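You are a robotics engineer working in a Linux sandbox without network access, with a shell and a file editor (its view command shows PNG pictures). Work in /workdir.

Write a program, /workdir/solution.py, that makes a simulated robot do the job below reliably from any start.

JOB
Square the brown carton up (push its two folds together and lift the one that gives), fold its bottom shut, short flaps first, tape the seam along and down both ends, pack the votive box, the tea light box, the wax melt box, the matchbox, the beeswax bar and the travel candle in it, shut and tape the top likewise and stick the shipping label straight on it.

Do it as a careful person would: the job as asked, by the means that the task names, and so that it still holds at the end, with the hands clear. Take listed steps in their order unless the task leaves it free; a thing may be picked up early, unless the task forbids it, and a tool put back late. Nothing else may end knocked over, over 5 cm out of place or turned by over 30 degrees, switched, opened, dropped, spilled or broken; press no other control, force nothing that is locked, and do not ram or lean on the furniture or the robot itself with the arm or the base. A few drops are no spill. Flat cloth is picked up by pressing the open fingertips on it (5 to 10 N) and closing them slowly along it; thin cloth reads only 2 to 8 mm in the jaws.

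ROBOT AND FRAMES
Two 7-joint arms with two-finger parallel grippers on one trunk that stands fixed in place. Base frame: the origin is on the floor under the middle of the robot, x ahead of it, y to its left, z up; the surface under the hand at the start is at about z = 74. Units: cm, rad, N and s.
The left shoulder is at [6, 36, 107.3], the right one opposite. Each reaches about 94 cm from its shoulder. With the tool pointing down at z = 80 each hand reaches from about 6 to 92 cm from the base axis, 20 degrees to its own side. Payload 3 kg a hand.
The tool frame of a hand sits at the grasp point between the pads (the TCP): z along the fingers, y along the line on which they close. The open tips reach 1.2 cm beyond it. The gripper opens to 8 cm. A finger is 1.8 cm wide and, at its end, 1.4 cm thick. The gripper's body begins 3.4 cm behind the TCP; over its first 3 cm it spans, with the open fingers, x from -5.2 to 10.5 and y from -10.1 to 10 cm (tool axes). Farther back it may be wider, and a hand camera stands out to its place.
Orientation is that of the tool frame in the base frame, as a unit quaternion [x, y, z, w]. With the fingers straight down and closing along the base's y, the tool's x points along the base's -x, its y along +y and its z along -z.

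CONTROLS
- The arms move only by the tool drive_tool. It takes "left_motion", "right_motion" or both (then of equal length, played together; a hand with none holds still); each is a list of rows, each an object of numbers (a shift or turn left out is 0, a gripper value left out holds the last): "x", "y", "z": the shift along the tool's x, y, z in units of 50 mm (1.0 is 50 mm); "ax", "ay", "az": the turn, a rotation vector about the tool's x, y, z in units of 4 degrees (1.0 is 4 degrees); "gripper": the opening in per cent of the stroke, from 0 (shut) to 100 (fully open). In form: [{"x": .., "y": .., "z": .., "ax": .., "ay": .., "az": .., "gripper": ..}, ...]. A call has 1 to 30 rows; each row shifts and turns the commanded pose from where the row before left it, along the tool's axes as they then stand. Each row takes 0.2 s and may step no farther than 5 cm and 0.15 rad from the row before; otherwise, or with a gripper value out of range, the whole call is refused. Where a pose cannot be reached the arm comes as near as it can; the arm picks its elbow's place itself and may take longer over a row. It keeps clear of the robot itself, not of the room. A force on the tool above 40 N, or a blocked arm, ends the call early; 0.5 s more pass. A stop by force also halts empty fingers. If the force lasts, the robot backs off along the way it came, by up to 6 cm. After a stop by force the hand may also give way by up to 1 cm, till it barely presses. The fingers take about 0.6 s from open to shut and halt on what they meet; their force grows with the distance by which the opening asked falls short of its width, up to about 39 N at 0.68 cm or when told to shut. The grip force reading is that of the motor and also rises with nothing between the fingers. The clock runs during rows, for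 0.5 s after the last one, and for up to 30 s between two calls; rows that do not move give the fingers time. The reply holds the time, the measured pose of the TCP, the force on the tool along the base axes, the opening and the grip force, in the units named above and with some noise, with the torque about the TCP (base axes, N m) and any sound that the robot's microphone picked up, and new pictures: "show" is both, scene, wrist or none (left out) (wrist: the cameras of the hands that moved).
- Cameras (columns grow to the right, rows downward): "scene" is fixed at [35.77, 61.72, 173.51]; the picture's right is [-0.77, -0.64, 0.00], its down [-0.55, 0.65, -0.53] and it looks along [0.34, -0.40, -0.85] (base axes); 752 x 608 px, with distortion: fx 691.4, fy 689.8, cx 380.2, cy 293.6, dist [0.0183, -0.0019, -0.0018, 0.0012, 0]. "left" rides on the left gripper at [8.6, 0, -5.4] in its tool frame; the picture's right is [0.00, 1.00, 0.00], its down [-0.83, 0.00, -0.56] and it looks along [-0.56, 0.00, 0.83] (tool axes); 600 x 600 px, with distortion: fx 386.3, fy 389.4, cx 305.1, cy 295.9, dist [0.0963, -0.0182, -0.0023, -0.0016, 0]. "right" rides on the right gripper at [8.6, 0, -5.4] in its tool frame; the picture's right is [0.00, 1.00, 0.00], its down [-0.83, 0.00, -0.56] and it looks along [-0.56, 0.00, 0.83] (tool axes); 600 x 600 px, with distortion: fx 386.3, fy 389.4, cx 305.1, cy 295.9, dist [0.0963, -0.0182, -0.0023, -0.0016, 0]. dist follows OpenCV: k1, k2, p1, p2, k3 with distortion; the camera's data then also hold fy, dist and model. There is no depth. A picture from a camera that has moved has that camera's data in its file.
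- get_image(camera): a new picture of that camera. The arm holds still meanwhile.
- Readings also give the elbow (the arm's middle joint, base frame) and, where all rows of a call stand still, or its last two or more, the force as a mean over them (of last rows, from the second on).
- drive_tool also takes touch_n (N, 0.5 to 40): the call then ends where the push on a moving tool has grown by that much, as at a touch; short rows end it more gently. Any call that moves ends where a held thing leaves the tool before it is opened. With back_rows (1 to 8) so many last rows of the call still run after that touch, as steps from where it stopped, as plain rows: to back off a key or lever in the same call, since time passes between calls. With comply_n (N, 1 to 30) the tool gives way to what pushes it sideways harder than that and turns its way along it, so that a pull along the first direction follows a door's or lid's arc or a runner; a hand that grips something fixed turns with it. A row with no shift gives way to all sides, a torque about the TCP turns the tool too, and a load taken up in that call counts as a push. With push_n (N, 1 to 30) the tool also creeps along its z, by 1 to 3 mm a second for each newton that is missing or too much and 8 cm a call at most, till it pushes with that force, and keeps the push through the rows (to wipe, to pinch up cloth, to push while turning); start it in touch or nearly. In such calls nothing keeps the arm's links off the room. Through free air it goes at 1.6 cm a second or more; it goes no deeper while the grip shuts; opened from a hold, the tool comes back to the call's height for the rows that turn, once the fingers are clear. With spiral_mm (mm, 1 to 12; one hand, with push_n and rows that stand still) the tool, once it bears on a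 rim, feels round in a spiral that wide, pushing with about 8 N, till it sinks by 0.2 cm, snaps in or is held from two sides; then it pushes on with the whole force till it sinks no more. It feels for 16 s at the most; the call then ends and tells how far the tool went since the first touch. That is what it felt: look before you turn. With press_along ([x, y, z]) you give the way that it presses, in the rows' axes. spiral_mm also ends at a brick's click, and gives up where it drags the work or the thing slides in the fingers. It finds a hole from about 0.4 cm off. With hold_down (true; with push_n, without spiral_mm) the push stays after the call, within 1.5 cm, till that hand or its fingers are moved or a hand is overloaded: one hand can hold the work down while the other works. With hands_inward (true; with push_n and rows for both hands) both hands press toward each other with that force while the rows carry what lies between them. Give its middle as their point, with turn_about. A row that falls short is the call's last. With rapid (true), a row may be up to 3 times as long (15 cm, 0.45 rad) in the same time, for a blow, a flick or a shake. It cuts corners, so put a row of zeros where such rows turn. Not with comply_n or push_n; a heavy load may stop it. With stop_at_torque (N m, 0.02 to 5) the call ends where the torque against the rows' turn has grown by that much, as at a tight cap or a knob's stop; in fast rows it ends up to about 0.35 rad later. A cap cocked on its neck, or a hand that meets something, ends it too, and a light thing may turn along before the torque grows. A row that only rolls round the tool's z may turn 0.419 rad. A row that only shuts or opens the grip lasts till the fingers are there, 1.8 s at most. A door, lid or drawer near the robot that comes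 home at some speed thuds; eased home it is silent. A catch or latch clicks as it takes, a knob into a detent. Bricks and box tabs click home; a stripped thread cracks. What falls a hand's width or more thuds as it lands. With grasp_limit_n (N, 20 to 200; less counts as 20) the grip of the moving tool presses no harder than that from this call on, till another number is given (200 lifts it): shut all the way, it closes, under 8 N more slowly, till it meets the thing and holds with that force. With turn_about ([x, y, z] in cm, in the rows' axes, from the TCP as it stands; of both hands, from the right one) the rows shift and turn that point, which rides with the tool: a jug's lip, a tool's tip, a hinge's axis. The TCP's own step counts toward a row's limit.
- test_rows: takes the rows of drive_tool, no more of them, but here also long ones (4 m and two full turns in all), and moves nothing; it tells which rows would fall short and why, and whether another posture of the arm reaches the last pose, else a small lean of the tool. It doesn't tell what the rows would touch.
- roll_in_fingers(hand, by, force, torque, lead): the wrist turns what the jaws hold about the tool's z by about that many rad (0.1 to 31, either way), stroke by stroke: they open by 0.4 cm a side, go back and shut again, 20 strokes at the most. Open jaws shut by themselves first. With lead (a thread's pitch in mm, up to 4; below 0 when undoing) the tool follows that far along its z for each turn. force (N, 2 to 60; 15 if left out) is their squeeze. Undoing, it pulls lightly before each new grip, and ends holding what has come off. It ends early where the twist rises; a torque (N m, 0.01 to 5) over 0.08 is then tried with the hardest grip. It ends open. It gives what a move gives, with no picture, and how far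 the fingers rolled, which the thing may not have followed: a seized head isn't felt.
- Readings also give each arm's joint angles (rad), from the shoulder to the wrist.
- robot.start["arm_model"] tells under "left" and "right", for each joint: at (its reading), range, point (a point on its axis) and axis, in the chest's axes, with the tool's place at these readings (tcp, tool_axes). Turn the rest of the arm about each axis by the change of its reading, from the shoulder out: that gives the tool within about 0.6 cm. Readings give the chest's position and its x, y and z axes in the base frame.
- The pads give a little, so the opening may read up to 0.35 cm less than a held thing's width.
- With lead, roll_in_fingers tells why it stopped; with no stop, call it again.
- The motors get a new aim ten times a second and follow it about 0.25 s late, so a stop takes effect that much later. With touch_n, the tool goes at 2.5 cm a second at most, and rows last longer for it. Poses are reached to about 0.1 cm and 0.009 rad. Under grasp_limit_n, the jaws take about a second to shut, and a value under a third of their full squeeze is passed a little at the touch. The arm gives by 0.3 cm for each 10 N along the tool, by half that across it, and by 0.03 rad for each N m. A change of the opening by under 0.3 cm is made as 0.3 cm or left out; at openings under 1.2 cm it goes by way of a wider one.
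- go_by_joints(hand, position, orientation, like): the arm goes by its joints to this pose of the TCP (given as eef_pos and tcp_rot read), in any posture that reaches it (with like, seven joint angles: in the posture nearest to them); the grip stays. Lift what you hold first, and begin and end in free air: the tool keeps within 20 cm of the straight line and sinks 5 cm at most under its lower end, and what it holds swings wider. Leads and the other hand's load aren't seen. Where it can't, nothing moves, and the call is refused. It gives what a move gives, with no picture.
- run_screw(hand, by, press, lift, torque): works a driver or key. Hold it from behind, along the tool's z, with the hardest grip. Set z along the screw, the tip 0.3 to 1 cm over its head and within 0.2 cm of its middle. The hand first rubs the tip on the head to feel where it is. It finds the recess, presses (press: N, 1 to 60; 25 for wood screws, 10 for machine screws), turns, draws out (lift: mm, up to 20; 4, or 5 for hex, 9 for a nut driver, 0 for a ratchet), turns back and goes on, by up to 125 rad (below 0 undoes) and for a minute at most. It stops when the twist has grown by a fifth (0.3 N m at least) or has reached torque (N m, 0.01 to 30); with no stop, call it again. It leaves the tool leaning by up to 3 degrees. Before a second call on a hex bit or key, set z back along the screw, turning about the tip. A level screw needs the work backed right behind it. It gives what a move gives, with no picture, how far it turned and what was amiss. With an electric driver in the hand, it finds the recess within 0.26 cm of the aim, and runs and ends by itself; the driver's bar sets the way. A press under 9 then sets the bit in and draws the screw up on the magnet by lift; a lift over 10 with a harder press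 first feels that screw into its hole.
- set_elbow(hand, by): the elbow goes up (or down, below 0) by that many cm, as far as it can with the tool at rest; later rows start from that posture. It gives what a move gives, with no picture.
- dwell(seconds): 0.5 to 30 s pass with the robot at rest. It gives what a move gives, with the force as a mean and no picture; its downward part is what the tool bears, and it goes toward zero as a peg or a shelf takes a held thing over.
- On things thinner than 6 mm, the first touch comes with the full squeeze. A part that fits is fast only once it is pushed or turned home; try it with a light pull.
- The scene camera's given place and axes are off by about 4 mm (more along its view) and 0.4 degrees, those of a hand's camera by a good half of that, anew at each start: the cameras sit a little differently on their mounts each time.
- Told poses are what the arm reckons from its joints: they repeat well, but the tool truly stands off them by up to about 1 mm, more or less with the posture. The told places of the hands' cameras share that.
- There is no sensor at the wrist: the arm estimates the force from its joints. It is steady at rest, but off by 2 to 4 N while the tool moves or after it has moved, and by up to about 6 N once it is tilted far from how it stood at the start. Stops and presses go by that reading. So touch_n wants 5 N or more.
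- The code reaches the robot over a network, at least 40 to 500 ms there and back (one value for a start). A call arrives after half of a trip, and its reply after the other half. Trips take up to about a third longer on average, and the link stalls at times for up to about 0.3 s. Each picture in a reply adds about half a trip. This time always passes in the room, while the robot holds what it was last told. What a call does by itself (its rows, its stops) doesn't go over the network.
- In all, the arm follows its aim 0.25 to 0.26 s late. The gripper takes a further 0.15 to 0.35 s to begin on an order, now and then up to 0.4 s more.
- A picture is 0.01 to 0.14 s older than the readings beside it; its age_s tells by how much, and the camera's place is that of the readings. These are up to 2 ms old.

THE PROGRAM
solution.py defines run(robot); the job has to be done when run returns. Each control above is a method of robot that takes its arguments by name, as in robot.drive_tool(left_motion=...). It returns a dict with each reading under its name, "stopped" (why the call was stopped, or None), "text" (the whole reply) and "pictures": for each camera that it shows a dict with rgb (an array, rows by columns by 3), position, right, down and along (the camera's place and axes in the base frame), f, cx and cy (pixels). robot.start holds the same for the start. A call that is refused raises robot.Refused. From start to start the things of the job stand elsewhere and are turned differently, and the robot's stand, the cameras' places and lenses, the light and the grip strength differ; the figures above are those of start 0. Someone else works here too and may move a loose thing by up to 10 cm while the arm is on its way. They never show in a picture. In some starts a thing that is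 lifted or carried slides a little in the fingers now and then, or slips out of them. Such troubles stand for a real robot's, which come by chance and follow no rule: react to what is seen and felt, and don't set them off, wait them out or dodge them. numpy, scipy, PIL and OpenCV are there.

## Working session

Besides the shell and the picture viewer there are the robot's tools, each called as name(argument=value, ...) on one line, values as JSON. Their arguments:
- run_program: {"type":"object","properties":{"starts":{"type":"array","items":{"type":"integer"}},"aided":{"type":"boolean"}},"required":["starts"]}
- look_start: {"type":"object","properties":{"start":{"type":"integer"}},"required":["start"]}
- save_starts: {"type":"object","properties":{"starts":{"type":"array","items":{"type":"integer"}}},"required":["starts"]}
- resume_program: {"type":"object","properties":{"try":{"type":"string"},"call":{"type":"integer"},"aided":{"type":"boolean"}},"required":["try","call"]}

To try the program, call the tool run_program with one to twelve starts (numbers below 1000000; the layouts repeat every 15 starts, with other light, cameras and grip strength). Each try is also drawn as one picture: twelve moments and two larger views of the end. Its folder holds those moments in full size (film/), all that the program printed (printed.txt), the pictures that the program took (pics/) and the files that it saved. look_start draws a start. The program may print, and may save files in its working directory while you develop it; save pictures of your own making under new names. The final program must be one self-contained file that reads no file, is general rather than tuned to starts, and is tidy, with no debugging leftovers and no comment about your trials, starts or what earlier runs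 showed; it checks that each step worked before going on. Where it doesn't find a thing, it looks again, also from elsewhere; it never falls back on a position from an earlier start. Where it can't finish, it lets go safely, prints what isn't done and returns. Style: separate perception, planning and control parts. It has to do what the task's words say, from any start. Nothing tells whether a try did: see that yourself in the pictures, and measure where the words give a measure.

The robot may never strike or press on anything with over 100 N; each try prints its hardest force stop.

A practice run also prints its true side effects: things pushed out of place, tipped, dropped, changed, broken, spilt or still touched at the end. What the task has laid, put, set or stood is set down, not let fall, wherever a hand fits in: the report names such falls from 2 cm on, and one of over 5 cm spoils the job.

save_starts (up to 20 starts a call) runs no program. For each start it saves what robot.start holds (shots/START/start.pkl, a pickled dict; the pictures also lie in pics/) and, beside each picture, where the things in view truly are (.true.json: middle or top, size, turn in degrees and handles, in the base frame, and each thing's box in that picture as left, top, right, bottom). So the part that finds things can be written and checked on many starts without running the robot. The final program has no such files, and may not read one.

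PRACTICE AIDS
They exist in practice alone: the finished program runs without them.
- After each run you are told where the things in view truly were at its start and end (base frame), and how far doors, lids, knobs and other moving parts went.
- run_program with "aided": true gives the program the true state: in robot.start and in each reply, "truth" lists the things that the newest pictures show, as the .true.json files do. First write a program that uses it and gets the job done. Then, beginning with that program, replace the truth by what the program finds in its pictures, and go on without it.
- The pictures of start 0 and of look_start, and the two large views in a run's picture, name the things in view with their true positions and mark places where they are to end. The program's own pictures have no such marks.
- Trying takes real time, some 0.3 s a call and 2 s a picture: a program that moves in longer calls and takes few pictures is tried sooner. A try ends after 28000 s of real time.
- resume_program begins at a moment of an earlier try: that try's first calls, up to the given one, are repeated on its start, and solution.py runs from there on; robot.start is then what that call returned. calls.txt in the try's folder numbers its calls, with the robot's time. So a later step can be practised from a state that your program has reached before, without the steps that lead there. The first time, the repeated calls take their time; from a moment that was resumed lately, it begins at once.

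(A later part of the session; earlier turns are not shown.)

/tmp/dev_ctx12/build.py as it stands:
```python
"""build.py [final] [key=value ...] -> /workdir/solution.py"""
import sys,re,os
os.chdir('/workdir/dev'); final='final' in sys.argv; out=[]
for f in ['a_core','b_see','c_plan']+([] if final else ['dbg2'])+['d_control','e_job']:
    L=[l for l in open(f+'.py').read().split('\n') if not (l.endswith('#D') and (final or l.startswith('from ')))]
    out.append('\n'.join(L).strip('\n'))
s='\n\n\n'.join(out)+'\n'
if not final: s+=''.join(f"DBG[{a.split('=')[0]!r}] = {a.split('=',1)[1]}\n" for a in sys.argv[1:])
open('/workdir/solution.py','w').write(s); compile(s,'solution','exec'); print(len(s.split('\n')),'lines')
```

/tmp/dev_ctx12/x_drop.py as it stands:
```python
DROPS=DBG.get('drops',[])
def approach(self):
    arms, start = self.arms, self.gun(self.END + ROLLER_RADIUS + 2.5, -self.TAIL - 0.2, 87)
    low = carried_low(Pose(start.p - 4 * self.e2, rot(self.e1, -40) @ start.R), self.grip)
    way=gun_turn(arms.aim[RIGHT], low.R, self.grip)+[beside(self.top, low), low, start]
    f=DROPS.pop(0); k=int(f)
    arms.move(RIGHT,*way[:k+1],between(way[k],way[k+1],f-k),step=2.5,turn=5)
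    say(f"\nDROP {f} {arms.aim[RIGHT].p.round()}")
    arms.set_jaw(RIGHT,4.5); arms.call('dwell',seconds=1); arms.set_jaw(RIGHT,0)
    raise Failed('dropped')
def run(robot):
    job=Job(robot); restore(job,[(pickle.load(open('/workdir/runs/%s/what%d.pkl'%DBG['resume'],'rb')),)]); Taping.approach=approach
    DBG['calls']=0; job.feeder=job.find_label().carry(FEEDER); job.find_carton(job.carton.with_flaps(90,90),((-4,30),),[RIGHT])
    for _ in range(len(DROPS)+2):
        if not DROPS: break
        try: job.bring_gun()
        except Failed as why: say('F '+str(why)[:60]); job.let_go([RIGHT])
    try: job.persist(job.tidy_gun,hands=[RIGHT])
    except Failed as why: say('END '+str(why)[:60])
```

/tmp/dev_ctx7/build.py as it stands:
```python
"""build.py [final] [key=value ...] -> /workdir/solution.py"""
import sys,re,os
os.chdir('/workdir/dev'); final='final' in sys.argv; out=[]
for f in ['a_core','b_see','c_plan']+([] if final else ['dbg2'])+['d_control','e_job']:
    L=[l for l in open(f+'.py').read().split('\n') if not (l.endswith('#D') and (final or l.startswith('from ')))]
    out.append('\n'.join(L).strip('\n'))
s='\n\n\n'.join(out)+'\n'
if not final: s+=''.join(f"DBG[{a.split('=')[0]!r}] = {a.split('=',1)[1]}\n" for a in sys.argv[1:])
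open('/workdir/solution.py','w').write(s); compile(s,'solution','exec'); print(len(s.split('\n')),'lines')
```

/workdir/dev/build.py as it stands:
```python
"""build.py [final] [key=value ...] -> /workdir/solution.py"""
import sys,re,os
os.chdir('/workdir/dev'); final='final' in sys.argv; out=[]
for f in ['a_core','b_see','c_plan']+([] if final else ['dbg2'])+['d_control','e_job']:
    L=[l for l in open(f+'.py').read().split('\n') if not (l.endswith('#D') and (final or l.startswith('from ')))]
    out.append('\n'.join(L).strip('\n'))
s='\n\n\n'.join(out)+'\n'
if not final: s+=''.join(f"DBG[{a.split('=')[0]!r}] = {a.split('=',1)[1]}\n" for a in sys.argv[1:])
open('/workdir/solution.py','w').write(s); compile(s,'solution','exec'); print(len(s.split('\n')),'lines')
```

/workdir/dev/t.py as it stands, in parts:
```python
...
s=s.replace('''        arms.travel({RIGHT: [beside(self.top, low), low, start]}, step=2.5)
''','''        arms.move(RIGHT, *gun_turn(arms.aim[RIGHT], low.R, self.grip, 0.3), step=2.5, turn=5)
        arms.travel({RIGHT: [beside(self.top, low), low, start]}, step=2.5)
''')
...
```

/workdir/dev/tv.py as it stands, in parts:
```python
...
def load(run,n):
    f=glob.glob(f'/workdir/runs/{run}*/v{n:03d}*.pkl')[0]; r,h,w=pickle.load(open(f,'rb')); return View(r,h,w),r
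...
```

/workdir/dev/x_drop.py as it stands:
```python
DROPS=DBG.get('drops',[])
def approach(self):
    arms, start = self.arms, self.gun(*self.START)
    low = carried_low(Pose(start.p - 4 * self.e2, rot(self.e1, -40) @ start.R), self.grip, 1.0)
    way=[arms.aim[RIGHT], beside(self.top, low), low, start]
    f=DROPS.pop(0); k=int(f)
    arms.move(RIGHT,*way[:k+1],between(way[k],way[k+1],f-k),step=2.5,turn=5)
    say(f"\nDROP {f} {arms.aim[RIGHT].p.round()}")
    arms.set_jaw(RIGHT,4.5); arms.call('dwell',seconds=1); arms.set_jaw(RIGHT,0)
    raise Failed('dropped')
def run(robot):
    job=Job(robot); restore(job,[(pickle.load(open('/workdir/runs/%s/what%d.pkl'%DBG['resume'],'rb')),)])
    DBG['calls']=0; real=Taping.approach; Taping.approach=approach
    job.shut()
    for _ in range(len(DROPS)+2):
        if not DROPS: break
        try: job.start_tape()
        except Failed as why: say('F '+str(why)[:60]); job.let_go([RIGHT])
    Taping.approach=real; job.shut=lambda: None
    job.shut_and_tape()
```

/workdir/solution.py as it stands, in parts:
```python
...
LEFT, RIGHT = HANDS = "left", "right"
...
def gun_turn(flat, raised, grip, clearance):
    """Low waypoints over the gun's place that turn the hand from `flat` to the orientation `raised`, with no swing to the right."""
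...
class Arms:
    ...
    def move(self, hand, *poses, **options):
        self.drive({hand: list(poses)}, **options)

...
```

```bash
cd /workdir/dev; cat dbg2.py; cat lg; cat t_tow.py
```

```text
import os, pickle, sys, traceback
from c_plan import *  #D
DBG = dict(calls=0, shots=[], truth={}, resume=None, until=None, line=[], n=0, abort=False)
def say(s, end='; '):
    with open('log.txt', 'a') as f: f.write(s + end)
def count(control):
    DBG['calls'] += 1
    if DBG['calls'] > 1200: raise SystemExit
def where(): return '<'.join(f'{t.name}' for t in reversed(traceback.extract_stack()[-7:-2]) if t.name not in ('follow','drive','move','shift','press','travel','swing','persist','run','<module>'))
def note(arms, why):
    if 'changed by as much' not in str(why): say(f"!{DBG['calls']} {where()}: {str(why)[:130]}")
def rep(a, tag=''):
    say(tag + ' ' + ' '.join((f"{h[0].upper()}{a.pose(h).p.round(1).tolist()}" if not tag else '') + f"F{a.force(h).round().astype(int).tolist()}w{a.jaw(h):.1f}" for h in HANDS).replace(', ', ','))
def tlog(t, tag):
    a = t.arms; r = t.roller()
    if r[0] > 12.8 and not a.sounds or tag is None: return
    say(f"{r[0]:.1f},{r[2]:.1f}T{a.torque(RIGHT)@t.e2:.1f}F{a.force(RIGHT)[2]:.0f}" + (f"w{a.jaw(RIGHT):.1f}" if abs(a.jaw(RIGHT)-2.2) > 0.1 else '') + ''.join(s[0] for s in a.sounds), end=' ')
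def keep(reply, hand, view):
    T = reply.get('truth') or []
    T = {t['name']: t for t in (T['things'] if isinstance(T, dict) else T)}
    DBG['shots'] = DBG['shots'][-1:] + [T]; DBG['n'] = DBG['calls']
    pickle.dump((dict(reply), hand, view.white), open(f"v{DBG['calls']:03d}{hand[0]}.pkl", 'wb'))
def cmp_flat(name, pose, q):
    t = DBG['shots'][-1].get(name); n = name.split()[-1 if name[0] in 'rs' else 0][:3]
    if pose is None: return say(f"{n}@{DBG['n']} unseen")
    if not t: return say(f"{n} q{q:.2f}") if 0 < q < 0.7 else None
    e = (pose.p - t['centre'])[:2]; a = 0 if name == CANDLE else wrap(pose.yaw - t['yaw'], 90)
    if np.abs(e).max() > 0.45 or abs(a) > 3: say(f"{n} e{e[0]:.1f},{e[1]:.1f},{a:.0f}" + (f" q{q:.2f}" if q else ''))
def cmp_carton(c, q, views):
    T = {}
    for s in DBG['shots'][-len(views):]: T.update(s)
    o = f"C@{DBG['n']} q{q:.2f} " + ','.join(f'{v:.1f}' if i < 2 else f'{v:.0f}' for i, v in enumerate(c.values))
    try:
        t = T['brown carton']; w = [s['now'] for n, s in T.items() if n.endswith(('left wall', 'right wall'))]
        th = w[0] if w else 180 - T['brown carton back wall']['now']
        if isinstance(c, LyingCarton):
            e = c.hinge + 11 * c.across - t['centre']; o += f" e{e[0]:.1f},{e[1]:.1f},{wrap(c.values[2]-t['yaw']-90):.0f},{c.skew-th:.0f}"
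        else:
            e1 = heading(wrap(t['yaw'], 180)); f = np.array(t['centre']); e2 = np.cross(Z, e1)
            n = np.sign((c.rim.p - f) @ e2); e = c.rim.p - (f + n * e2 * (0.2 + 8 * sin(th)) + heading(t['yaw']) * 8 * cos(th))
            o += f" e{e[0]:.1f},{e[1]:.1f},{wrap(c.values[2]-t['yaw'],180):.0f} th{th:.0f} " 
        if np.abs(e[:2]).max() < 0.45 and q > 0.7: o = f"C{DBG['n']} " + (f"{c.values[0]:.0f},{c.values[1]:.0f},{c.values[2]:.0f} s{th:.0f}")
    except Exception: pass
    say(o)
def failed(job):
    e = sys.exc_info()[1]; say(f"\nFAILED@{DBG['calls']} {str(e)[:70]} " + ' '.join([f'{t.name}:{t.lineno}' for t in traceback.extract_tb(e.__traceback__)][1:-1])); rep(job.arms)
    if DBG['abort']: raise SystemExit
def see_packed(job, name):
    job.view(LEFT); t = DBG['shots'][-1].get(name)
    if t and (abs(job.carton.floor.local(t['centre'])[0]) > 0.9 or t['tilt'] > 3 or abs(job.carton.floor.local(t['centre'])[1] - (-3.5 if name == TEA else SLOTS[name][0])) > 0.5): say(f"in {job.carton.floor.local(t['centre']).round(1).tolist()} y{wrap(t['yaw']-job.carton.floor.yaw-90,90):.0f} t{t['tilt']}".replace(', ', ','))
def stage(job, what):
    say(f"\n[{DBG['calls']}] {what.split()[0]}:", end=' ')
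    pickle.dump({k: plain(v) for k, v in job.__dict__.items() if k not in ('arms', 'put_back')}, open(f"state{DBG['calls']}.pkl", 'wb'))
    DBG.setdefault('stages', []).append(what); pickle.dump(what, open(f"what{DBG['calls']}.pkl", 'wb'))
    return DBG['until'] is not None and DBG['until'] in what
def plain(v):
    if isinstance(v, dict): return {k: plain(x) for k, x in v.items()}
    if isinstance(v, Pose): return ('Pose', v.p, v.R)
    if isinstance(v, LyingCarton): return ('LyingCarton', *v.values)
    if isinstance(v, StandingCarton): return ('StandingCarton', v.upright, *v.values)
    return v
def unplain(v):
    if isinstance(v, dict): return {k: unplain(x) for k, x in v.items()}
    return globals()[v[0]](*v[1:]) if isinstance(v, tuple) else v
def restore(job, steps):
    if not DBG['resume']: return steps
    folder, n = DBG['resume']; DBG['calls'] = n
    job.__dict__.update(unplain(pickle.load(open(f'/workdir/runs/{folder}/state{n}.pkl', 'rb'))))
    what = pickle.load(open(f'/workdir/runs/{folder}/what{n}.pkl', 'rb'))
    return steps[[s[0] for s in steps].index(what):]
#!/bin/bash
# lg RUN : compact logs
cd /workdir/runs; for d in $1*; do echo "== $d"; sed -E 's/ [0-9.-]+,[0-9.-]+T[0-9.-]+F[0-9-]+[rs]*//g; s/C[0-9]+ [0-9,-]+ s(8[6-9]|2); //g; s/\|touch; \|top; \|near; \|cut; /TAPED /; s/ \(the readings[^;]*;[^;]*//; s/; the commanded[^;]*//; s/the force on the tool passed its limit at/F/g; s/(tea|vot|tra|wax|mat|bee|gun)-?0\.[0-5]; //g; s/ label F[^;]*;//' $d/log.txt | tr '\n' ' ' | cut -c1-1800; echo; done
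import time,sys
from c_plan import *
from layouts import truth
rng=np.random.default_rng(int(sys.argv[1])); tot=ok=0
for k in range(int(sys.argv[1]),15,2):
    T=truth(k)
    if 'red tape gun' not in T or 'shipping label' not in T: continue
    g=T['red tape gun']; l=T['shipping label']
    place=Pose.level(*g['centre'],g['yaw']); feeder=Pose.level(*l['centre'],l['yaw']+90).carry(FEEDER)
    st=plan_station(place,cloud([place.carry(p) for p in GUN_PARTS])); out=[]
    for up in (False,True):
        c=StandingCarton(up,st.p[0]+0.5,st.p[1]-1,-5,90,90,90,90,90)
        hold=Pose.placing([0,0,TIP],c.top.at(-2,0,0.2),rot(Y,-29)@tool_axes(-Z,-X),8)
        obs=cloud([*c.parts(),feeder,BACK_OF_TABLE,*[hold.carry(box(*b)) for b in hand_boxes(8)]]); tree=cKDTree(obs); n=0
        for _ in range(40):
            if n==3: break
            if n<2: gun=Pose.level(rng.uniform(76,84),rng.uniform(st.p[1]-22,st.p[1]),GUN_LEVEL,rng.uniform(-135,-55))
            else: gun=Pose.level(rng.uniform(68,80),rng.uniform(place.p[1]-3,place.p[1]+10),GUN_LEVEL,rng.uniform(-70,20))
            if tree.query(cloud([gun.carry(p) for p in GUN_PARTS]))[0].min()<0.6: continue
            n+=1; t=time.time(); s=f'({gun.p[0]:.0f},{gun.p[1]:.0f},{gun.yaw:.0f})'; tot+=1; worst=9
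            for it in range(6):
                if gun.apart(place)<3: s=f'ok{it}' if worst>0.45 else s+f'ok{it}w{worst:.1f}'; ok+=1; break
                poses=plan_slide(gun,place,obs); way=sliding_way(poses,obs)
                if len(way)<2: s+='NOWAY'; break
                worst=min(worst,*(tree.query(cloud([q.carry(p) for p in GUN_PARTS]))[0].min() for q in poses[1:len(way)]))
                gun=poses[len(way)-1]; s+=f'>{len(way)}/{len(poses)}'
            else: s+='FAIL'
            out.append(s+(f' {time.time()-t:.0f}s' if time.time()-t>20 else ''))
    print(k,' '.join(out),flush=True)
print(ok,tot)
```

```bash
cd /workdir/dev; cat b_see.py
```

```text
from a_core import *  #D


# ======================================================================================================================
# Perception: colour masks from the hand cameras, and silhouettes of the models fitted to them
# ======================================================================================================================

# Range of hue and least saturation, once the table has been balanced to grey.
COLOUR = {TEA: (195, 228, 0.2), VOTIVE: (250, 295, 0.17), WAX: (100, 160, 0.17), MATCHES: (-18, 16, 0.3),
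          BEESWAX: (34, 58, 0.55), CANDLE: (34, 58, 0.55), "card": (20, 46, 0.3), "tape": (16, 38, 0.67),
          "red": (-18, 16, 0.5), "handle": (-18, 9, 0.5)}


def reported_pose(reply, hand):
    return Pose(reply[hand + "_eef_pos"], Rotation.from_quat(reply[hand + "_tcp_rot"]).as_matrix())


def grown(mask, pixels):
    """The mask dilated by so many pixels, or eroded where that is below zero."""
    kernel = cv2.getStructuringElement(cv2.MORPH_ELLIPSE, (2 * abs(pixels) + 1,) * 2)
    return (cv2.dilate if pixels > 0 else cv2.erode)(mask.astype(np.uint8), kernel) > 0


def blobs(mask, least=60):
    """Convex outlines of the mask's connected parts, largest first."""
    contours = cv2.findContours(mask.astype(np.uint8), cv2.RETR_EXTERNAL, cv2.CHAIN_APPROX_SIMPLE)[0]
    return [cv2.convexHull(c) for c in sorted(contours, key=cv2.contourArea, reverse=True) if cv2.contourArea(c) > least]


class View:
    """One picture of a hand camera, undistorted and balanced against the table's colour `white`."""

    def __init__(self, reply, hand, white=None):
        picture = reply["pictures"][hand]
        self.lens = np.array([[picture["f"], 0, picture["cx"]], [0, picture.get("fy", picture["f"]), picture["cy"]], [0, 0, 1]])
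        self.camera = Pose(picture["position"], np.column_stack([picture[axis] for axis in ("right", "down", "along")]))
        rgb = cv2.undistort(np.ascontiguousarray(picture["rgb"]), self.lens, np.array(picture.get("dist", [0] * 5), float))
        rgb = cv2.GaussianBlur(rgb.astype(np.float32), (0, 0), 1.0)
        self.shape = rgb.shape[:2]
        self.pixels = np.dstack(np.meshgrid(np.arange(self.shape[1]), np.arange(self.shape[0])))
        self.ground = self.on_level(self.pixels, TABLE)
        frame = np.pad(np.zeros(np.subtract(self.shape, 8), bool), 4, constant_values=True)
        self.hidden = frame | grown(self.draw([part for h in HANDS for part in self._robot_parts(reply, h, h == hand)]), 7)
        self.white = self._table_colour(rgb) if white is None else white
        self.rgb = (rgb / self.white).astype(np.float32)
        hue, self.saturation, self.value = cv2.split(cv2.cvtColor(self.rgb, cv2.COLOR_RGB2HSV))
        self.hue = (hue + 40) % 360 - 40

    @staticmethod
    def _robot_parts(reply, hand, own):
        pose, boxes = reported_pose(reply, hand), hand_boxes(reply[hand + "_gripper_width"])
        if own:
            return [pose.carry(box(*corners)) for corners in boxes[3:]]
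        link = box((-7, -7, -7), (7, 7, 7))
        forearm = np.vstack([pose.at(0, 0, -21) + link, reply[hand + "_elbow"] + link])
        return [pose.carry(box(*corners)) for corners in (*boxes, ((-5, -5, -26), (5, 5, -11)))] + [forearm]

    def _table_colour(self, rgb):
        greyish = rgb.min(axis=2) > 0.7 * rgb.max(axis=2)
        return np.median(rgb[self.over_table(TABLE) & greyish & ~self.hidden], axis=0)

    def project(self, points):
        local = self.camera.local(points)
        depth = np.maximum(local[:, 2], 1.0)
        return local[:, :2] / depth[:, None] * self.lens.diagonal()[:2] + self.lens[:2, 2], depth

    def on_level(self, pixels, z):
        """Where the rays through the pixels meet a level plane."""
        plane = (np.asarray(pixels, float) - self.lens[:2, 2]) / self.lens.diagonal()[:2]
        rays = plane @ self.camera.R[:, :2].T + self.camera.R[:, 2]
        return self.camera.p + rays * (z - self.camera.p[2]) / np.minimum(rays[..., 2:], -0.02)

    def over_table(self, z):
        """The pixels that show the working part of the table, for things of about that height."""
        x, y = np.moveaxis(self.on_level(self.pixels, z)[..., :2], -1, 0)
        return (self.ground[..., 0] > TABLE_EDGE - 3) & (x < 98) & (y > -62) & (y < 78)

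    def fill(self, outlines):
        mask = np.zeros(self.shape, np.uint8)
        for outline in outlines:
            cv2.fillConvexPoly(mask, cv2.convexHull(np.round(outline).astype(np.int32)), 1)
        return mask > 0

    def draw(self, parts):
        return self.fill([self.project(part)[0] for part in parts if self.camera.local(part)[:, 2].max() > 1])

    def colour(self, name):
        low, high, saturation = COLOUR[name]
        return (self.hue > low) & (self.hue < high) & (self.saturation > saturation) & (self.value > 0.06)

    def middle(self, mask, z):
        return self.on_level(self.pixels[mask].mean(axis=0), z)


class Sighting:
    """The mask of a thing in a view, with each pixel's signed distance from the mask's edge."""

    def __init__(self, view, mask, hidden=False):
        self.view, self.mask, self.hidden = view, mask, view.hidden | hidden
        outside, inside = (cv2.distanceTransform(m.astype(np.uint8), cv2.DIST_L2, 5) for m in (~mask, mask))
        self.field = cv2.GaussianBlur(np.clip(outside - inside + mask - 0.5, -150, 150).astype(np.float32), (0, 0), 1.0)

    def outline(self, parts):
        """Visible points of the parts' silhouette, as weights on their corners."""
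        corners = self.view.project(np.vstack(parts))[0]
        weights, first = [], 0
        for part in parts:
            hull = first + cv2.convexHull(corners[first:first + len(part)].astype(np.float32), returnPoints=False).ravel()
            for a, b in zip(hull, np.roll(hull, 1)):
                count = min(int(np.linalg.norm(corners[a] - corners[b]) / 7 + 0.7), 200)
                shares = (np.arange(count) + 0.5) / max(count, 1)
                weights.append(np.zeros((count, len(corners))))
                weights[-1][:, a], weights[-1][:, b] = shares, 1 - shares
            first += len(part)
        weights = np.vstack(weights)
        unseen = self.hidden | grown(self.view.draw(parts), -2)
        column, row = np.clip(np.round(weights @ corners), 0, np.subtract(self.view.shape[::-1], 1)).astype(int).T
        return weights[~unseen[row, column]]

    def overlap(self, parts):
        """How well a single part covers the mask, from 0 to 1; lower where much of it is out of sight."""
        drawn, seen = self.view.draw(parts), ~self.hidden
        whole = cv2.contourArea(cv2.convexHull(self.view.project(parts[0])[0].astype(np.float32))) + 1
        return (drawn & self.mask & seen).sum() / (((drawn | self.mask) & seen).sum() + 1) * min((drawn & seen).sum() / whole / 0.7, 1)

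    def misses(self, parts, outline):
        """How far outside the mask each point of the outline lies, in cm."""
        corners, depth = self.view.project(np.vstack(parts))
        pixels = map_coordinates(self.field, (outline @ corners).T[::-1], output=float, order=1, mode="nearest")
        return pixels * (outline @ depth) / self.view.lens[0, 0]


def fit(model, guess, spread, sightings, scales=(2.5, 1.0, 0.4, 0.15)):
    """The values near `guess` for which the silhouette of model(values) fits best, and the share of it that fits."""
    guess, spread = np.array(guess, float), np.array(spread, float)
    values = guess

    def misses(trial):
        parts = model(trial)
        return np.concatenate([sighting.misses(parts, outline) for sighting, outline in zip(sightings, outlines)])

    def residuals(change):
        miss = misses(guess + change * spread)
        return scale * np.r_[np.sign(miss) * np.sqrt(np.log1p((miss / scale) ** 2)), 1.5 * change]

    for scale in scales:
        outlines = [sighting.outline(model(values)) for sighting in sightings]
        if sum(map(len, outlines)) < 12:
            return guess, 0.0
        values = guess + spread * least_squares(residuals, (values - guess) / spread, max_nfev=12, ftol=1e-4).x
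    return values, float(np.mean(np.abs(misses(values)) < 0.35))


def best_fit(model, guesses, spread, sightings, enough=0.85):
    """Fit from one guess after the other, until one fits well enough."""
    best = guesses[0], 0.0
    for guess in guesses:
        best = max(best, fit(model, guess, spread, sightings), key=lambda result: result[1])
        if best[1] > enough:
            break
    return best


def find_table_end(view):
    """The y at which the table ends on the left: the first sharp line that runs away from the robot, or the view's end."""
    ys = np.arange(48, 86, 0.5)
    points = np.array([[x, y, TABLE] for y in ys for x in range(55, 92)])
    column, row = np.clip(np.round(view.project(points)[0]), 0, np.subtract(view.shape[::-1], 1)).astype(int).T
    colours = np.log(view.rgb[row, column] + 0.05).reshape(len(ys), -1, 3)
    seen = ~view.hidden[row, column].reshape(len(ys), -1)
    for k in range(len(ys) - 3):
        steps = np.abs(colours[k + 3] - colours[k]).max(axis=1)[seen[k] & seen[k + 3]]
        if len(steps) < 12 or np.percentile(steps, 30) > 0.1:
            return ys[k + 2]
    return ys[-1]


def card_sighting(view, covers):
    """Card and the tape on it. The floor has about the same colour, so outlines against it are left out, as against `covers`."""
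    mask = grown(grown(view.colour("card"), -1), 3)
    return Sighting(view, grown(mask, -2), (view.ground[..., 0] < TABLE_EDGE) | grown(view.draw(covers), 4))


def nearby(values):
    """A guess, and others around it for a thing that may have been moved."""
    offsets = [(0, 0, 0)] + [(7 * cos(a), 7 * sin(a), 0) for a in range(0, 360, 60)] + [(0, 0, -20), (0, 0, 20)]
    return [np.r_[np.add(values[:3], offset), values[3:]] for offset in offsets]


def find_flat_carton(view):
    """A first guess of the flat carton from the largest patch of plain card."""
    x, y, _ = np.moveaxis(view.ground, -1, 0)
    plain = view.colour("card") & ~view.colour("tape") & (x > TABLE_EDGE) & (np.abs(y) < 55) & view.over_table(TABLE)
    patches = blobs(grown(grown(grown(grown(plain, -1), 4), -8), 5), 5000)
    if not patches:
        return None
    (x, y), (width, height), angle = cv2.minAreaRect(view.on_level(patches[0][:, 0], TABLE + 1)[:, :2].astype(np.float32))
    yaw = wrap(angle + (90 if width > height else 0), 180)
    return LyingCarton(*(np.array([x, y]) - (LONG - SHORT) / 2 * heading(yaw + 90)[:2]), yaw, 2)


def fit_lying_carton(views, guess, covers=(), flat=False):
    sightings = [card_sighting(view, covers) for view in views]
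    guesses = nearby(guess.values)
    guesses[1:1] = [[*guess.values[:3], skew] for skew in (() if flat else (2, 25, 50, 85))]
    values, quality = best_fit(lambda v: LyingCarton(*v).parts(), guesses, [6, 6, 15, 0.1 if flat else 20], sightings, 0.72)
    return LyingCarton(*values), quality


def fit_standing_carton(views, guess, covers=()):
    sightings = [card_sighting(view, covers) for view in views]
    guesses = nearby(guess.values)
    guesses[1:1] = [guess.with_flaps(*flaps).values for flaps in ((0, 0), (78, 0), (78, 40), (90, 90), (78, -58), (0, -58))]
    values, quality = best_fit(lambda v: StandingCarton(guess.upright, *v).parts(), guesses, [6, 6, 15, 4, 12, 12, 12, 12], sightings, 0.7)
    return StandingCarton(guess.upright, *values), quality


def agreement(views, parts, covers):
    """The share of the parts' visible outline that lies on an edge of card; 1 where too little of it shows to tell."""
    sightings = [card_sighting(view, covers) for view in views]
    misses = np.concatenate([sighting.misses(parts, sighting.outline(parts)) for sighting in sightings])
    return float(np.mean(np.abs(misses) < 0.9)) if len(misses) > 25 else 1.0


def seam_taped(views, top):
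    """Whether the seam shows the colour of tape from end to end, and the card beside it does not."""
    def share(view, x, y):
        patch = view.draw([top.carry(box((x - 2, y - 1, 0), (x + 2, y + 1, 0)))]) & ~view.hidden
        return (view.colour("tape") & patch).sum() / max(patch.sum(), 1)

    return any(all(share(view, x, 0) - share(view, x, 5.5) > 0.5 for x in (-8, -4, 0, 4, 8)) for view in views)


def good_masks(view, name, hidden):
    """Patches of a good's colour, with the print and the glare on them filled in."""
    low, high = COLOUR[name][:2]
    strong = grown(grown(view.colour(name), -1), 1) & ~view.hidden & ~hidden
    pale = (view.hue > low - 8) & (view.hue < high + 8) & (view.saturation > 0.1) & (view.saturation < 0.35) & (view.value > 1.15)
    for outline in blobs(grown(grown(strong | pale | (view.saturation < 0.12) & (view.value > 1.55), 2), -2)):
        mask = view.fill([outline])
        if (mask & strong).sum() > 0.15 * mask.sum():
            yield mask


def fit_good(view, name, level=TABLE, covers=()):
    """Every place in the view where the good fits, as (pose, quality), the best first; `covers` may hide it."""
    shape, hidden, found = good_shape(name), view.draw(covers), []

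    def model(values):
        return [Pose.level(*values[:2], level, values[2]).carry(shape)]

    for mask in good_masks(view, name, hidden):
        x, y, _ = view.middle(mask, level + SIZE[name][2] / 2)
        if not (48 < x < 100 and -62 < y < 80 and 0.3 < mask.sum() / (view.draw(model([x, y, 0])).sum() + 1) < 2):
            continue
        sighting = Sighting(view, mask, hidden)
        for yaw in {CANDLE: [0], VOTIVE: [0, 45]}.get(name, [0, 60, 120]):
            values, share = fit(model, [x, y, yaw], [3, 3, 90], [sighting], (1.0, 0.5, 0.25, 0.12))
            found.append((Pose.level(*values[:2], level, values[2]), sighting.overlap(model(values)) * (1 + share) / 2))
    return sorted(found, key=lambda place: -place[1])


def find_goods(view, names, covers=()):
    """The goods that stand on the table in this view. Two of them share a colour, so each patch goes to the better fit."""
    places = [(quality, name, pose) for name in names for pose, quality in fit_good(view, name, covers=covers) if quality > 0.62]
    found = {}
    for _, name, pose in sorted(places, key=lambda place: -place[0]):
        if name not in found and all(np.linalg.norm(pose.p - other.p) > 2.8 for other in found.values()):
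            found[name] = pose
    return found


def fit_gun(view, guess=None, covers=()):
    """The gun as it lies on its side, and the quality of the fit, which is low unless its handle shows."""
    guesses = [] if guess is None else [[*guess.p[:2], guess.yaw]]
    reds = [view.middle(view.fill([outline]), GUN_LEVEL + 2) for outline in blobs(view.colour("red") & view.over_table(GUN_LEVEL), 300)[:4]]
    for hub, handle in ((a, b) for a in reds for b in reds if 7 < np.linalg.norm(a - b) < 16):
        yaw = bearing(hub - handle) - 11
        guesses.append([*(hub - rot(Z, yaw) @ GUN_ROLL.mean(axis=0))[:2], yaw])

    def model(values):
        return [Pose.level(*values[:2], GUN_LEVEL, values[2]).carry(part) for part in (GUN_HANDLE, GUN_ROLL)]

    cover = grown(view.draw(covers), 3)
    sighting = Sighting(view, grown(grown(view.colour("red") | view.colour("tape") & ~cover, 2), -2), cover)
    best = None, 0.0
    for start in guesses:
        values, share = fit(model, start, [5, 5, 20], [sighting])
        handle = view.draw(model(values)[:1])
        shown = (handle & view.colour("red")).sum() / (handle.sum() + 1)
        best = max(best, (Pose.level(*values[:2], GUN_LEVEL, values[2]), share * min(shown / 0.4, 1)), key=lambda result: result[1])
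        if best[1] > 0.75:
            break
    return best


def held_handle(view, hand):
    """The mask of the handle in the fingers, and whether its end shows: too glossy for colour, that is the first sharp edge."""
    mask = grown(grown(view.colour("handle"), -2), 2)
    (left, top), (right, _) = view.project(hand.carry(np.array([[0, -1, 0], [0, 1, 0]])))[0].astype(int)
    margin = (right - left) // 4
    colours = np.log(view.rgb[top:-40, left + margin:right - margin].mean(axis=1) + 0.02)
    steps = np.abs(colours[4:] - colours[:-4]).max(axis=1)
    if steps.max() < 0.4:
        return mask, False
    first = np.argmax(steps > 0.55 * steps.max())
    end = top + 2 + first + np.argmax(steps[first:first + 8])
    mask[top:end, left:right], mask[end:] = True, False
    return mask, True


def fit_gun_seat(view, hand, first=None):
    """How the gun sits between the pads, as for gun_grip, and the quality of that fit.

    Once the seat is known from a `first` view, the gun can only slide and turn, and twist the jaws a little.
    """
    middle = GUN_HANDLE.mean(axis=0)
    rounded = np.vstack([middle + (GUN_HANDLE - middle) * scale for scale in ([1, 1, 0.4], [1, 0.7, 0.95])])

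    def model(values):
        return [(hand.turned(hand.R[:, 2], values[4], hand.p) * gun_grip(values).inverse()).carry(rounded - ROLLER)]

    def quality(values):
        drawn, seen = view.draw(model(values)), ~view.hidden
        return (drawn & red.mask & seen).sum() / (((drawn | red.mask) & seen).sum() + 1)

    mask, end_shows = held_handle(view, hand)
    red = Sighting(view, mask)
    if first is None:
        guesses, spread = [np.zeros(5)], [3, 0.3, 1, 10, 0.01]
    else:
        guesses = [np.r_[first + [slide, 0, 0, turn], 0] for slide in ([0] if end_shows else [-3, -6]) for turn in (0, -12, 12)]
        spread = [3, 0.1, 0.03, 10, 5]
    best = max((fit(model, guess, spread, [red], (0.5, 0.2, 0.08, 0.03))[0] for guess in guesses), key=quality)
    return best[:4], quality(best)


def fit_label(view, level=LABEL_LEVEL):
    """The label, as the patch of its size that is much whiter than what lies around it."""
    best, whiteness = (None, 0.0), view.value * (1 - view.saturation)

    def model(values):
        return [Pose.level(*values[:2], level, values[2]).carry(LABEL)]

    for brightness in (1.35, 1.2, 1.1, 1.55, 0.95):
        bright = (view.value > brightness) & (view.saturation < 0.22) & view.over_table(level) & ~view.hidden
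        for outline in blobs(grown(grown(grown(grown(bright, -1), 1), 6), -6), 1500)[:4]:
            mask = view.fill([outline])
            x, y, _ = view.middle(mask, level)
            size = mask.sum() / (view.draw(model([x, y, 0])).sum() + 1)
            if not 0.6 < size < 1.4 or np.median(whiteness[grown(mask, 8) & ~grown(mask, 3)]) > 0.65 * np.median(whiteness[mask]):
                continue
            sighting = Sighting(view, mask)
            for yaw in (-30, 30):
                values, share = fit(model, [x, y, yaw], [3, 3, 60], [sighting], (1.0, 0.5, 0.25, 0.12))
                label = Pose.level(*values[:2], level, wrap(values[2], 180))
                best = max(best, (label, share * sighting.overlap(model(values))), key=lambda result: result[1])
        if best[1] > 0.85:
            break
    return best
```

```bash
cd /workdir/dev
python - <<'E'
s=open('x_drop.py').read()
s=s.replace("    way=[arms.aim[RIGHT], beside","    arms.move(RIGHT, *gun_turn(arms.aim[RIGHT], low.R, self.grip, 0.3), step=2.5, turn=5)\n    way=[arms.aim[RIGHT], beside")
open('x_drop.py','w').write(s)
E
python build.py resume="('091_start38',418)" drops="[1.4,0.6]" && cat x_drop.py >> ../solution.py; ls ../runs/091_start38 | grep -E 'state|what' | tr '\n' ' '; python -c "
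import pickle;print(pickle.load(open('/workdir/runs/091_start38/what418.pkl','rb')))"
```

```text
2267 lines
state0.pkl state115.pkl state13.pkl state211.pkl state213.pkl state237.pkl state31.pkl state418.pkl state94.pkl what0.pkl what115.pkl what13.pkl what211.pkl what213.pkl what237.pkl what31.pkl what418.pkl what94.pkl shut and tape the top
```

resume_program(try="091_start38", call=418, aided=true)

```text
start 38: the program ran to its end; ended at 1226 s after 198 calls; force stops 1, the hardest at 40 N; side effects: none; picture: runs/094_start38/film.png
truly, at the start (base frame, cm): brown carton middle [70.7, 8.7, 74.2], turned -88.0 degrees; votive box middle [75.4, 28.2, 76.1], turned 56.0 degrees; brown carton inside top [66.3, 8.6, 82.3], turned -88.0 degrees; tea light box middle [67.2, 37.4, 75.7], turned 21.0 degrees; wax melt box middle [88.6, 38.7, 75.4], turned 131.0 degrees; matchbox middle [83.6, 28.1, 74.9], turned 73.0 degrees; beeswax bar middle [89.6, 13.2, 75.1], turned -154.0 degrees; travel candle middle [61.5, 50.0, 75.8], turned -156.0 degrees; shipping label middle [76.7, -46.4, 81.5], turned -79.0 degrees; brown carton back bottom flap middle [62.1, -7.5, 75.1], turned to 0.0 degrees (shut 90.0, open 0.0); brown carton back wall middle [71.2, -7.3, 75.1], turned to 178.0 degrees (shut 90.0, open 0.0); red tape gun middle [80.1, -27.2, 76.9], turned 16.0 degrees; brown carton back top flap middle [80.3, -7.0, 75.1], turned to 0.0 degrees (shut 90.0, open 0.0); brown carton front bottom flap middle [61.6, 8.5, 74.2], turned to 0.0 degrees (shut 90.0, open 0.0); brown carton left bottom flap middle [61.9, 11.5, 74.8], turned to 0.0 degrees (shut 90.0, open 0.0); brown carton left wall middle [70.6, 11.7, 74.8], turned to 2.0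 degrees (shut 90.0, open 0.0)
truly, at the end (base frame, cm): brown carton middle [62.4, 15.3, 79.2], turned -1.0 degrees; shipping label middle [76.7, -46.4, 81.5], turned -79.0 degrees; brown carton left top flap middle [55.3, 7.3, 83.9], turned to 90.0 degrees (shut 90.0, open 0.0); brown carton front top flap middle [62.3, 11.3, 84.3], turned to 90.3 degrees (shut 90.0, open 0.0); brown carton back top flap middle [62.5, 3.0, 84.3], turned to 90.2 degrees (shut 90.0, open 0.0); brown carton left wall middle [51.2, 7.2, 79.2], turned to 89.0 degrees (shut 90.0, open 0.0); brown carton back wall middle [62.5, -1.0, 79.2], turned to 91.0 degrees (shut 90.0, open 0.0); brown carton right top flap middle [69.5, 7.0, 83.9], turned to 90.0 degrees (shut 90.0, open 0.0); brown carton front bottom flap middle [62.3, 11.3, 74.2], turned to 90.0 degrees (shut 90.0, open 0.0); brown carton right wall middle [73.6, 7.0, 79.2], turned to 89.0 degrees (shut 90.0, open 0.0)
truly, parts that move: brown carton back bottom flap turns from 90 (shut) to 0 (open) degrees: 0 at the start, -5.7 to 90.3 on the way, 90 at the end; brown carton back wall turns from 90 (shut) to 0 (open) degrees: 178 at the start, 45 to 178 on the way, 91 at the end; brown carton back top flap turns from 90 (shut) to 0 (open) degrees: 0 at the start, -95.7 to 90.3 on the way, 90.2 at the end; brown carton front bottom flap turns from 90 (shut) to 0 (open) degrees: 0 at the start, -1.5 to 90.3 on the way, 90 at the end; brown carton left bottom flap turns from 90 (shut) to 0 (open) degrees: 0 at the start, 0 to 118.6 on the way, 89.7 at the end; brown carton left wall turns from 90 (shut) to 0 (open) degrees: 2 at the start, 2 to 135 on the way, 89 at the end; brown carton left top flap turns from 90 (shut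) to 0 (open) degrees: 0 at the start, 0 to 118.8 on the way, 90 at the end; brown carton front top flap turns from 90 (shut) to 0 (open) degrees: 0 at the start, -95.1 to 90.3 on the way, 90.3 at the end
Could not put it back: the gun has slipped out of the fingers
Could not put it back: the gun has slipped out of the fingers
Trying again: stopped in row 27 (right hand): the held thing left the tool; the commanded pose is now the measured one
Could not put it back: the gun has slipped out of the fingers
Trying again: stopped in row 18 (right hand): the held thing left the tool; the commanded pose is now the measured one
Could not put it back: the gun has slipped out of the fingers
```

```bash
cd /workdir/runs/094_start38; cat log.txt | cut -c1-1500
```

```text
C6 63,7,1 s89; ~C24 62,7,0 s89; C45 62,7,-1 s89; 
DROP 1.4 [79. -5. 93.]; !55 set_jaw<approach<start_tape: stopped in row 1 (left hand): the force on the tool passed its limit at 40 N (the readings are from after the stop); the commanded; F dropped; 
FAILED@57 the gun has slipped out of the fingers put_gun_back:2150;  L[59.7,6.7,86.3]F[-1,2,9]w8.0 R[79.2,-4.6,93.1]F[-2,-2,2]w0.0; C63 62,7,-1 s89; gun q0.66; gun q0.70; stray 81,1,-118 n12; gun q0.69; stray 80,-16,-82 n13; renew; 
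DROP 0.6 [ 77. -12.  93.]; F dropped; 
FAILED@101 the gun has slipped out of the fingers put_gun_back:2150;  L[59.7,6.4,85.9]F[-2,2,24]w7.9 R[76.6,-12.3,92.6]F[-2,-2,2]w0.0; C107 62,7,-1 s89; gun q0.67; gun q0.66; stray 77,-5,-116 n20; !128 approach<start_tape: stopped in row 27 (right hand): the held thing left the tool; the commanded pose is now the measured one; 
FAILED@128 stopped in row 27 (right hand): the held thing left the tool; the comm start_tape:2161 approach:1507 move:1197;  L[59.8,6.4,85.9]F[-2,0,24]w7.9 R[73.0,-20.1,92.7]F[-2,0,2]w0.0; 
FAILED@128 the gun has slipped out of the fingers put_gun_back:2150;  L[59.8,6.4,85.9]F[-2,0,24]w7.9 R[73.0,-20.1,92.7]F[-2,0,2]w0.0; C134 62,7,-1 s89; stray 73,-16,-52 n10; slide0.1,-2q1.0; 12.6,-5.2T0.1F-3 12.6,-5.3T-0.2F-3 |touch; 9.5,-4.5T-0.6F-6w2.5r 11.3,2.0T-0.1F-2sr |top; c0.1 10.3,2.2T0.2F0r 10.3,2.2T0.2F4 9.6,2.1T0.1F4 5.1,2.2T0.4F4r -9.7,1.0T-0.5F7rrrrrr |near; -13.3,0.7T0.3F-5 -13.4,-1.0T0.2F-3 -12.1,-1.3T0.4F-4r P1 P6 -12.1,-5.0T0.5F-2r |cut; -11.9,-5.0T0.4F-6srsrsrsr -11.8,-5.0T0.2F-3 -11.9,-5.1T0.3F-4s !186 return_gun<put_gun_back: stopped in row 18 (right hand): the held thing left the tool; the commanded pose is now the measured one; 
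FAILED@186 stopped in row 18 (right hand): the held thing left the tool; the comm put_gun_back:2150 return_gun:1609 travel:1209;  L[62.3,13.0,85.9]F[0,0,22]w7.9 R[74.3,-30.0,87.4]F[-1,-1,2]w0.0; 
FAILED@186 the gun has slipped out of the fingers put_gun_back:2150;  L[62.3,13.0,85.9]F[0,0,22]w7.9 R[74.3,-30.0,87.4]F[-1,-1,2]w0.0; ~C198 62,7,0 s89; 
```

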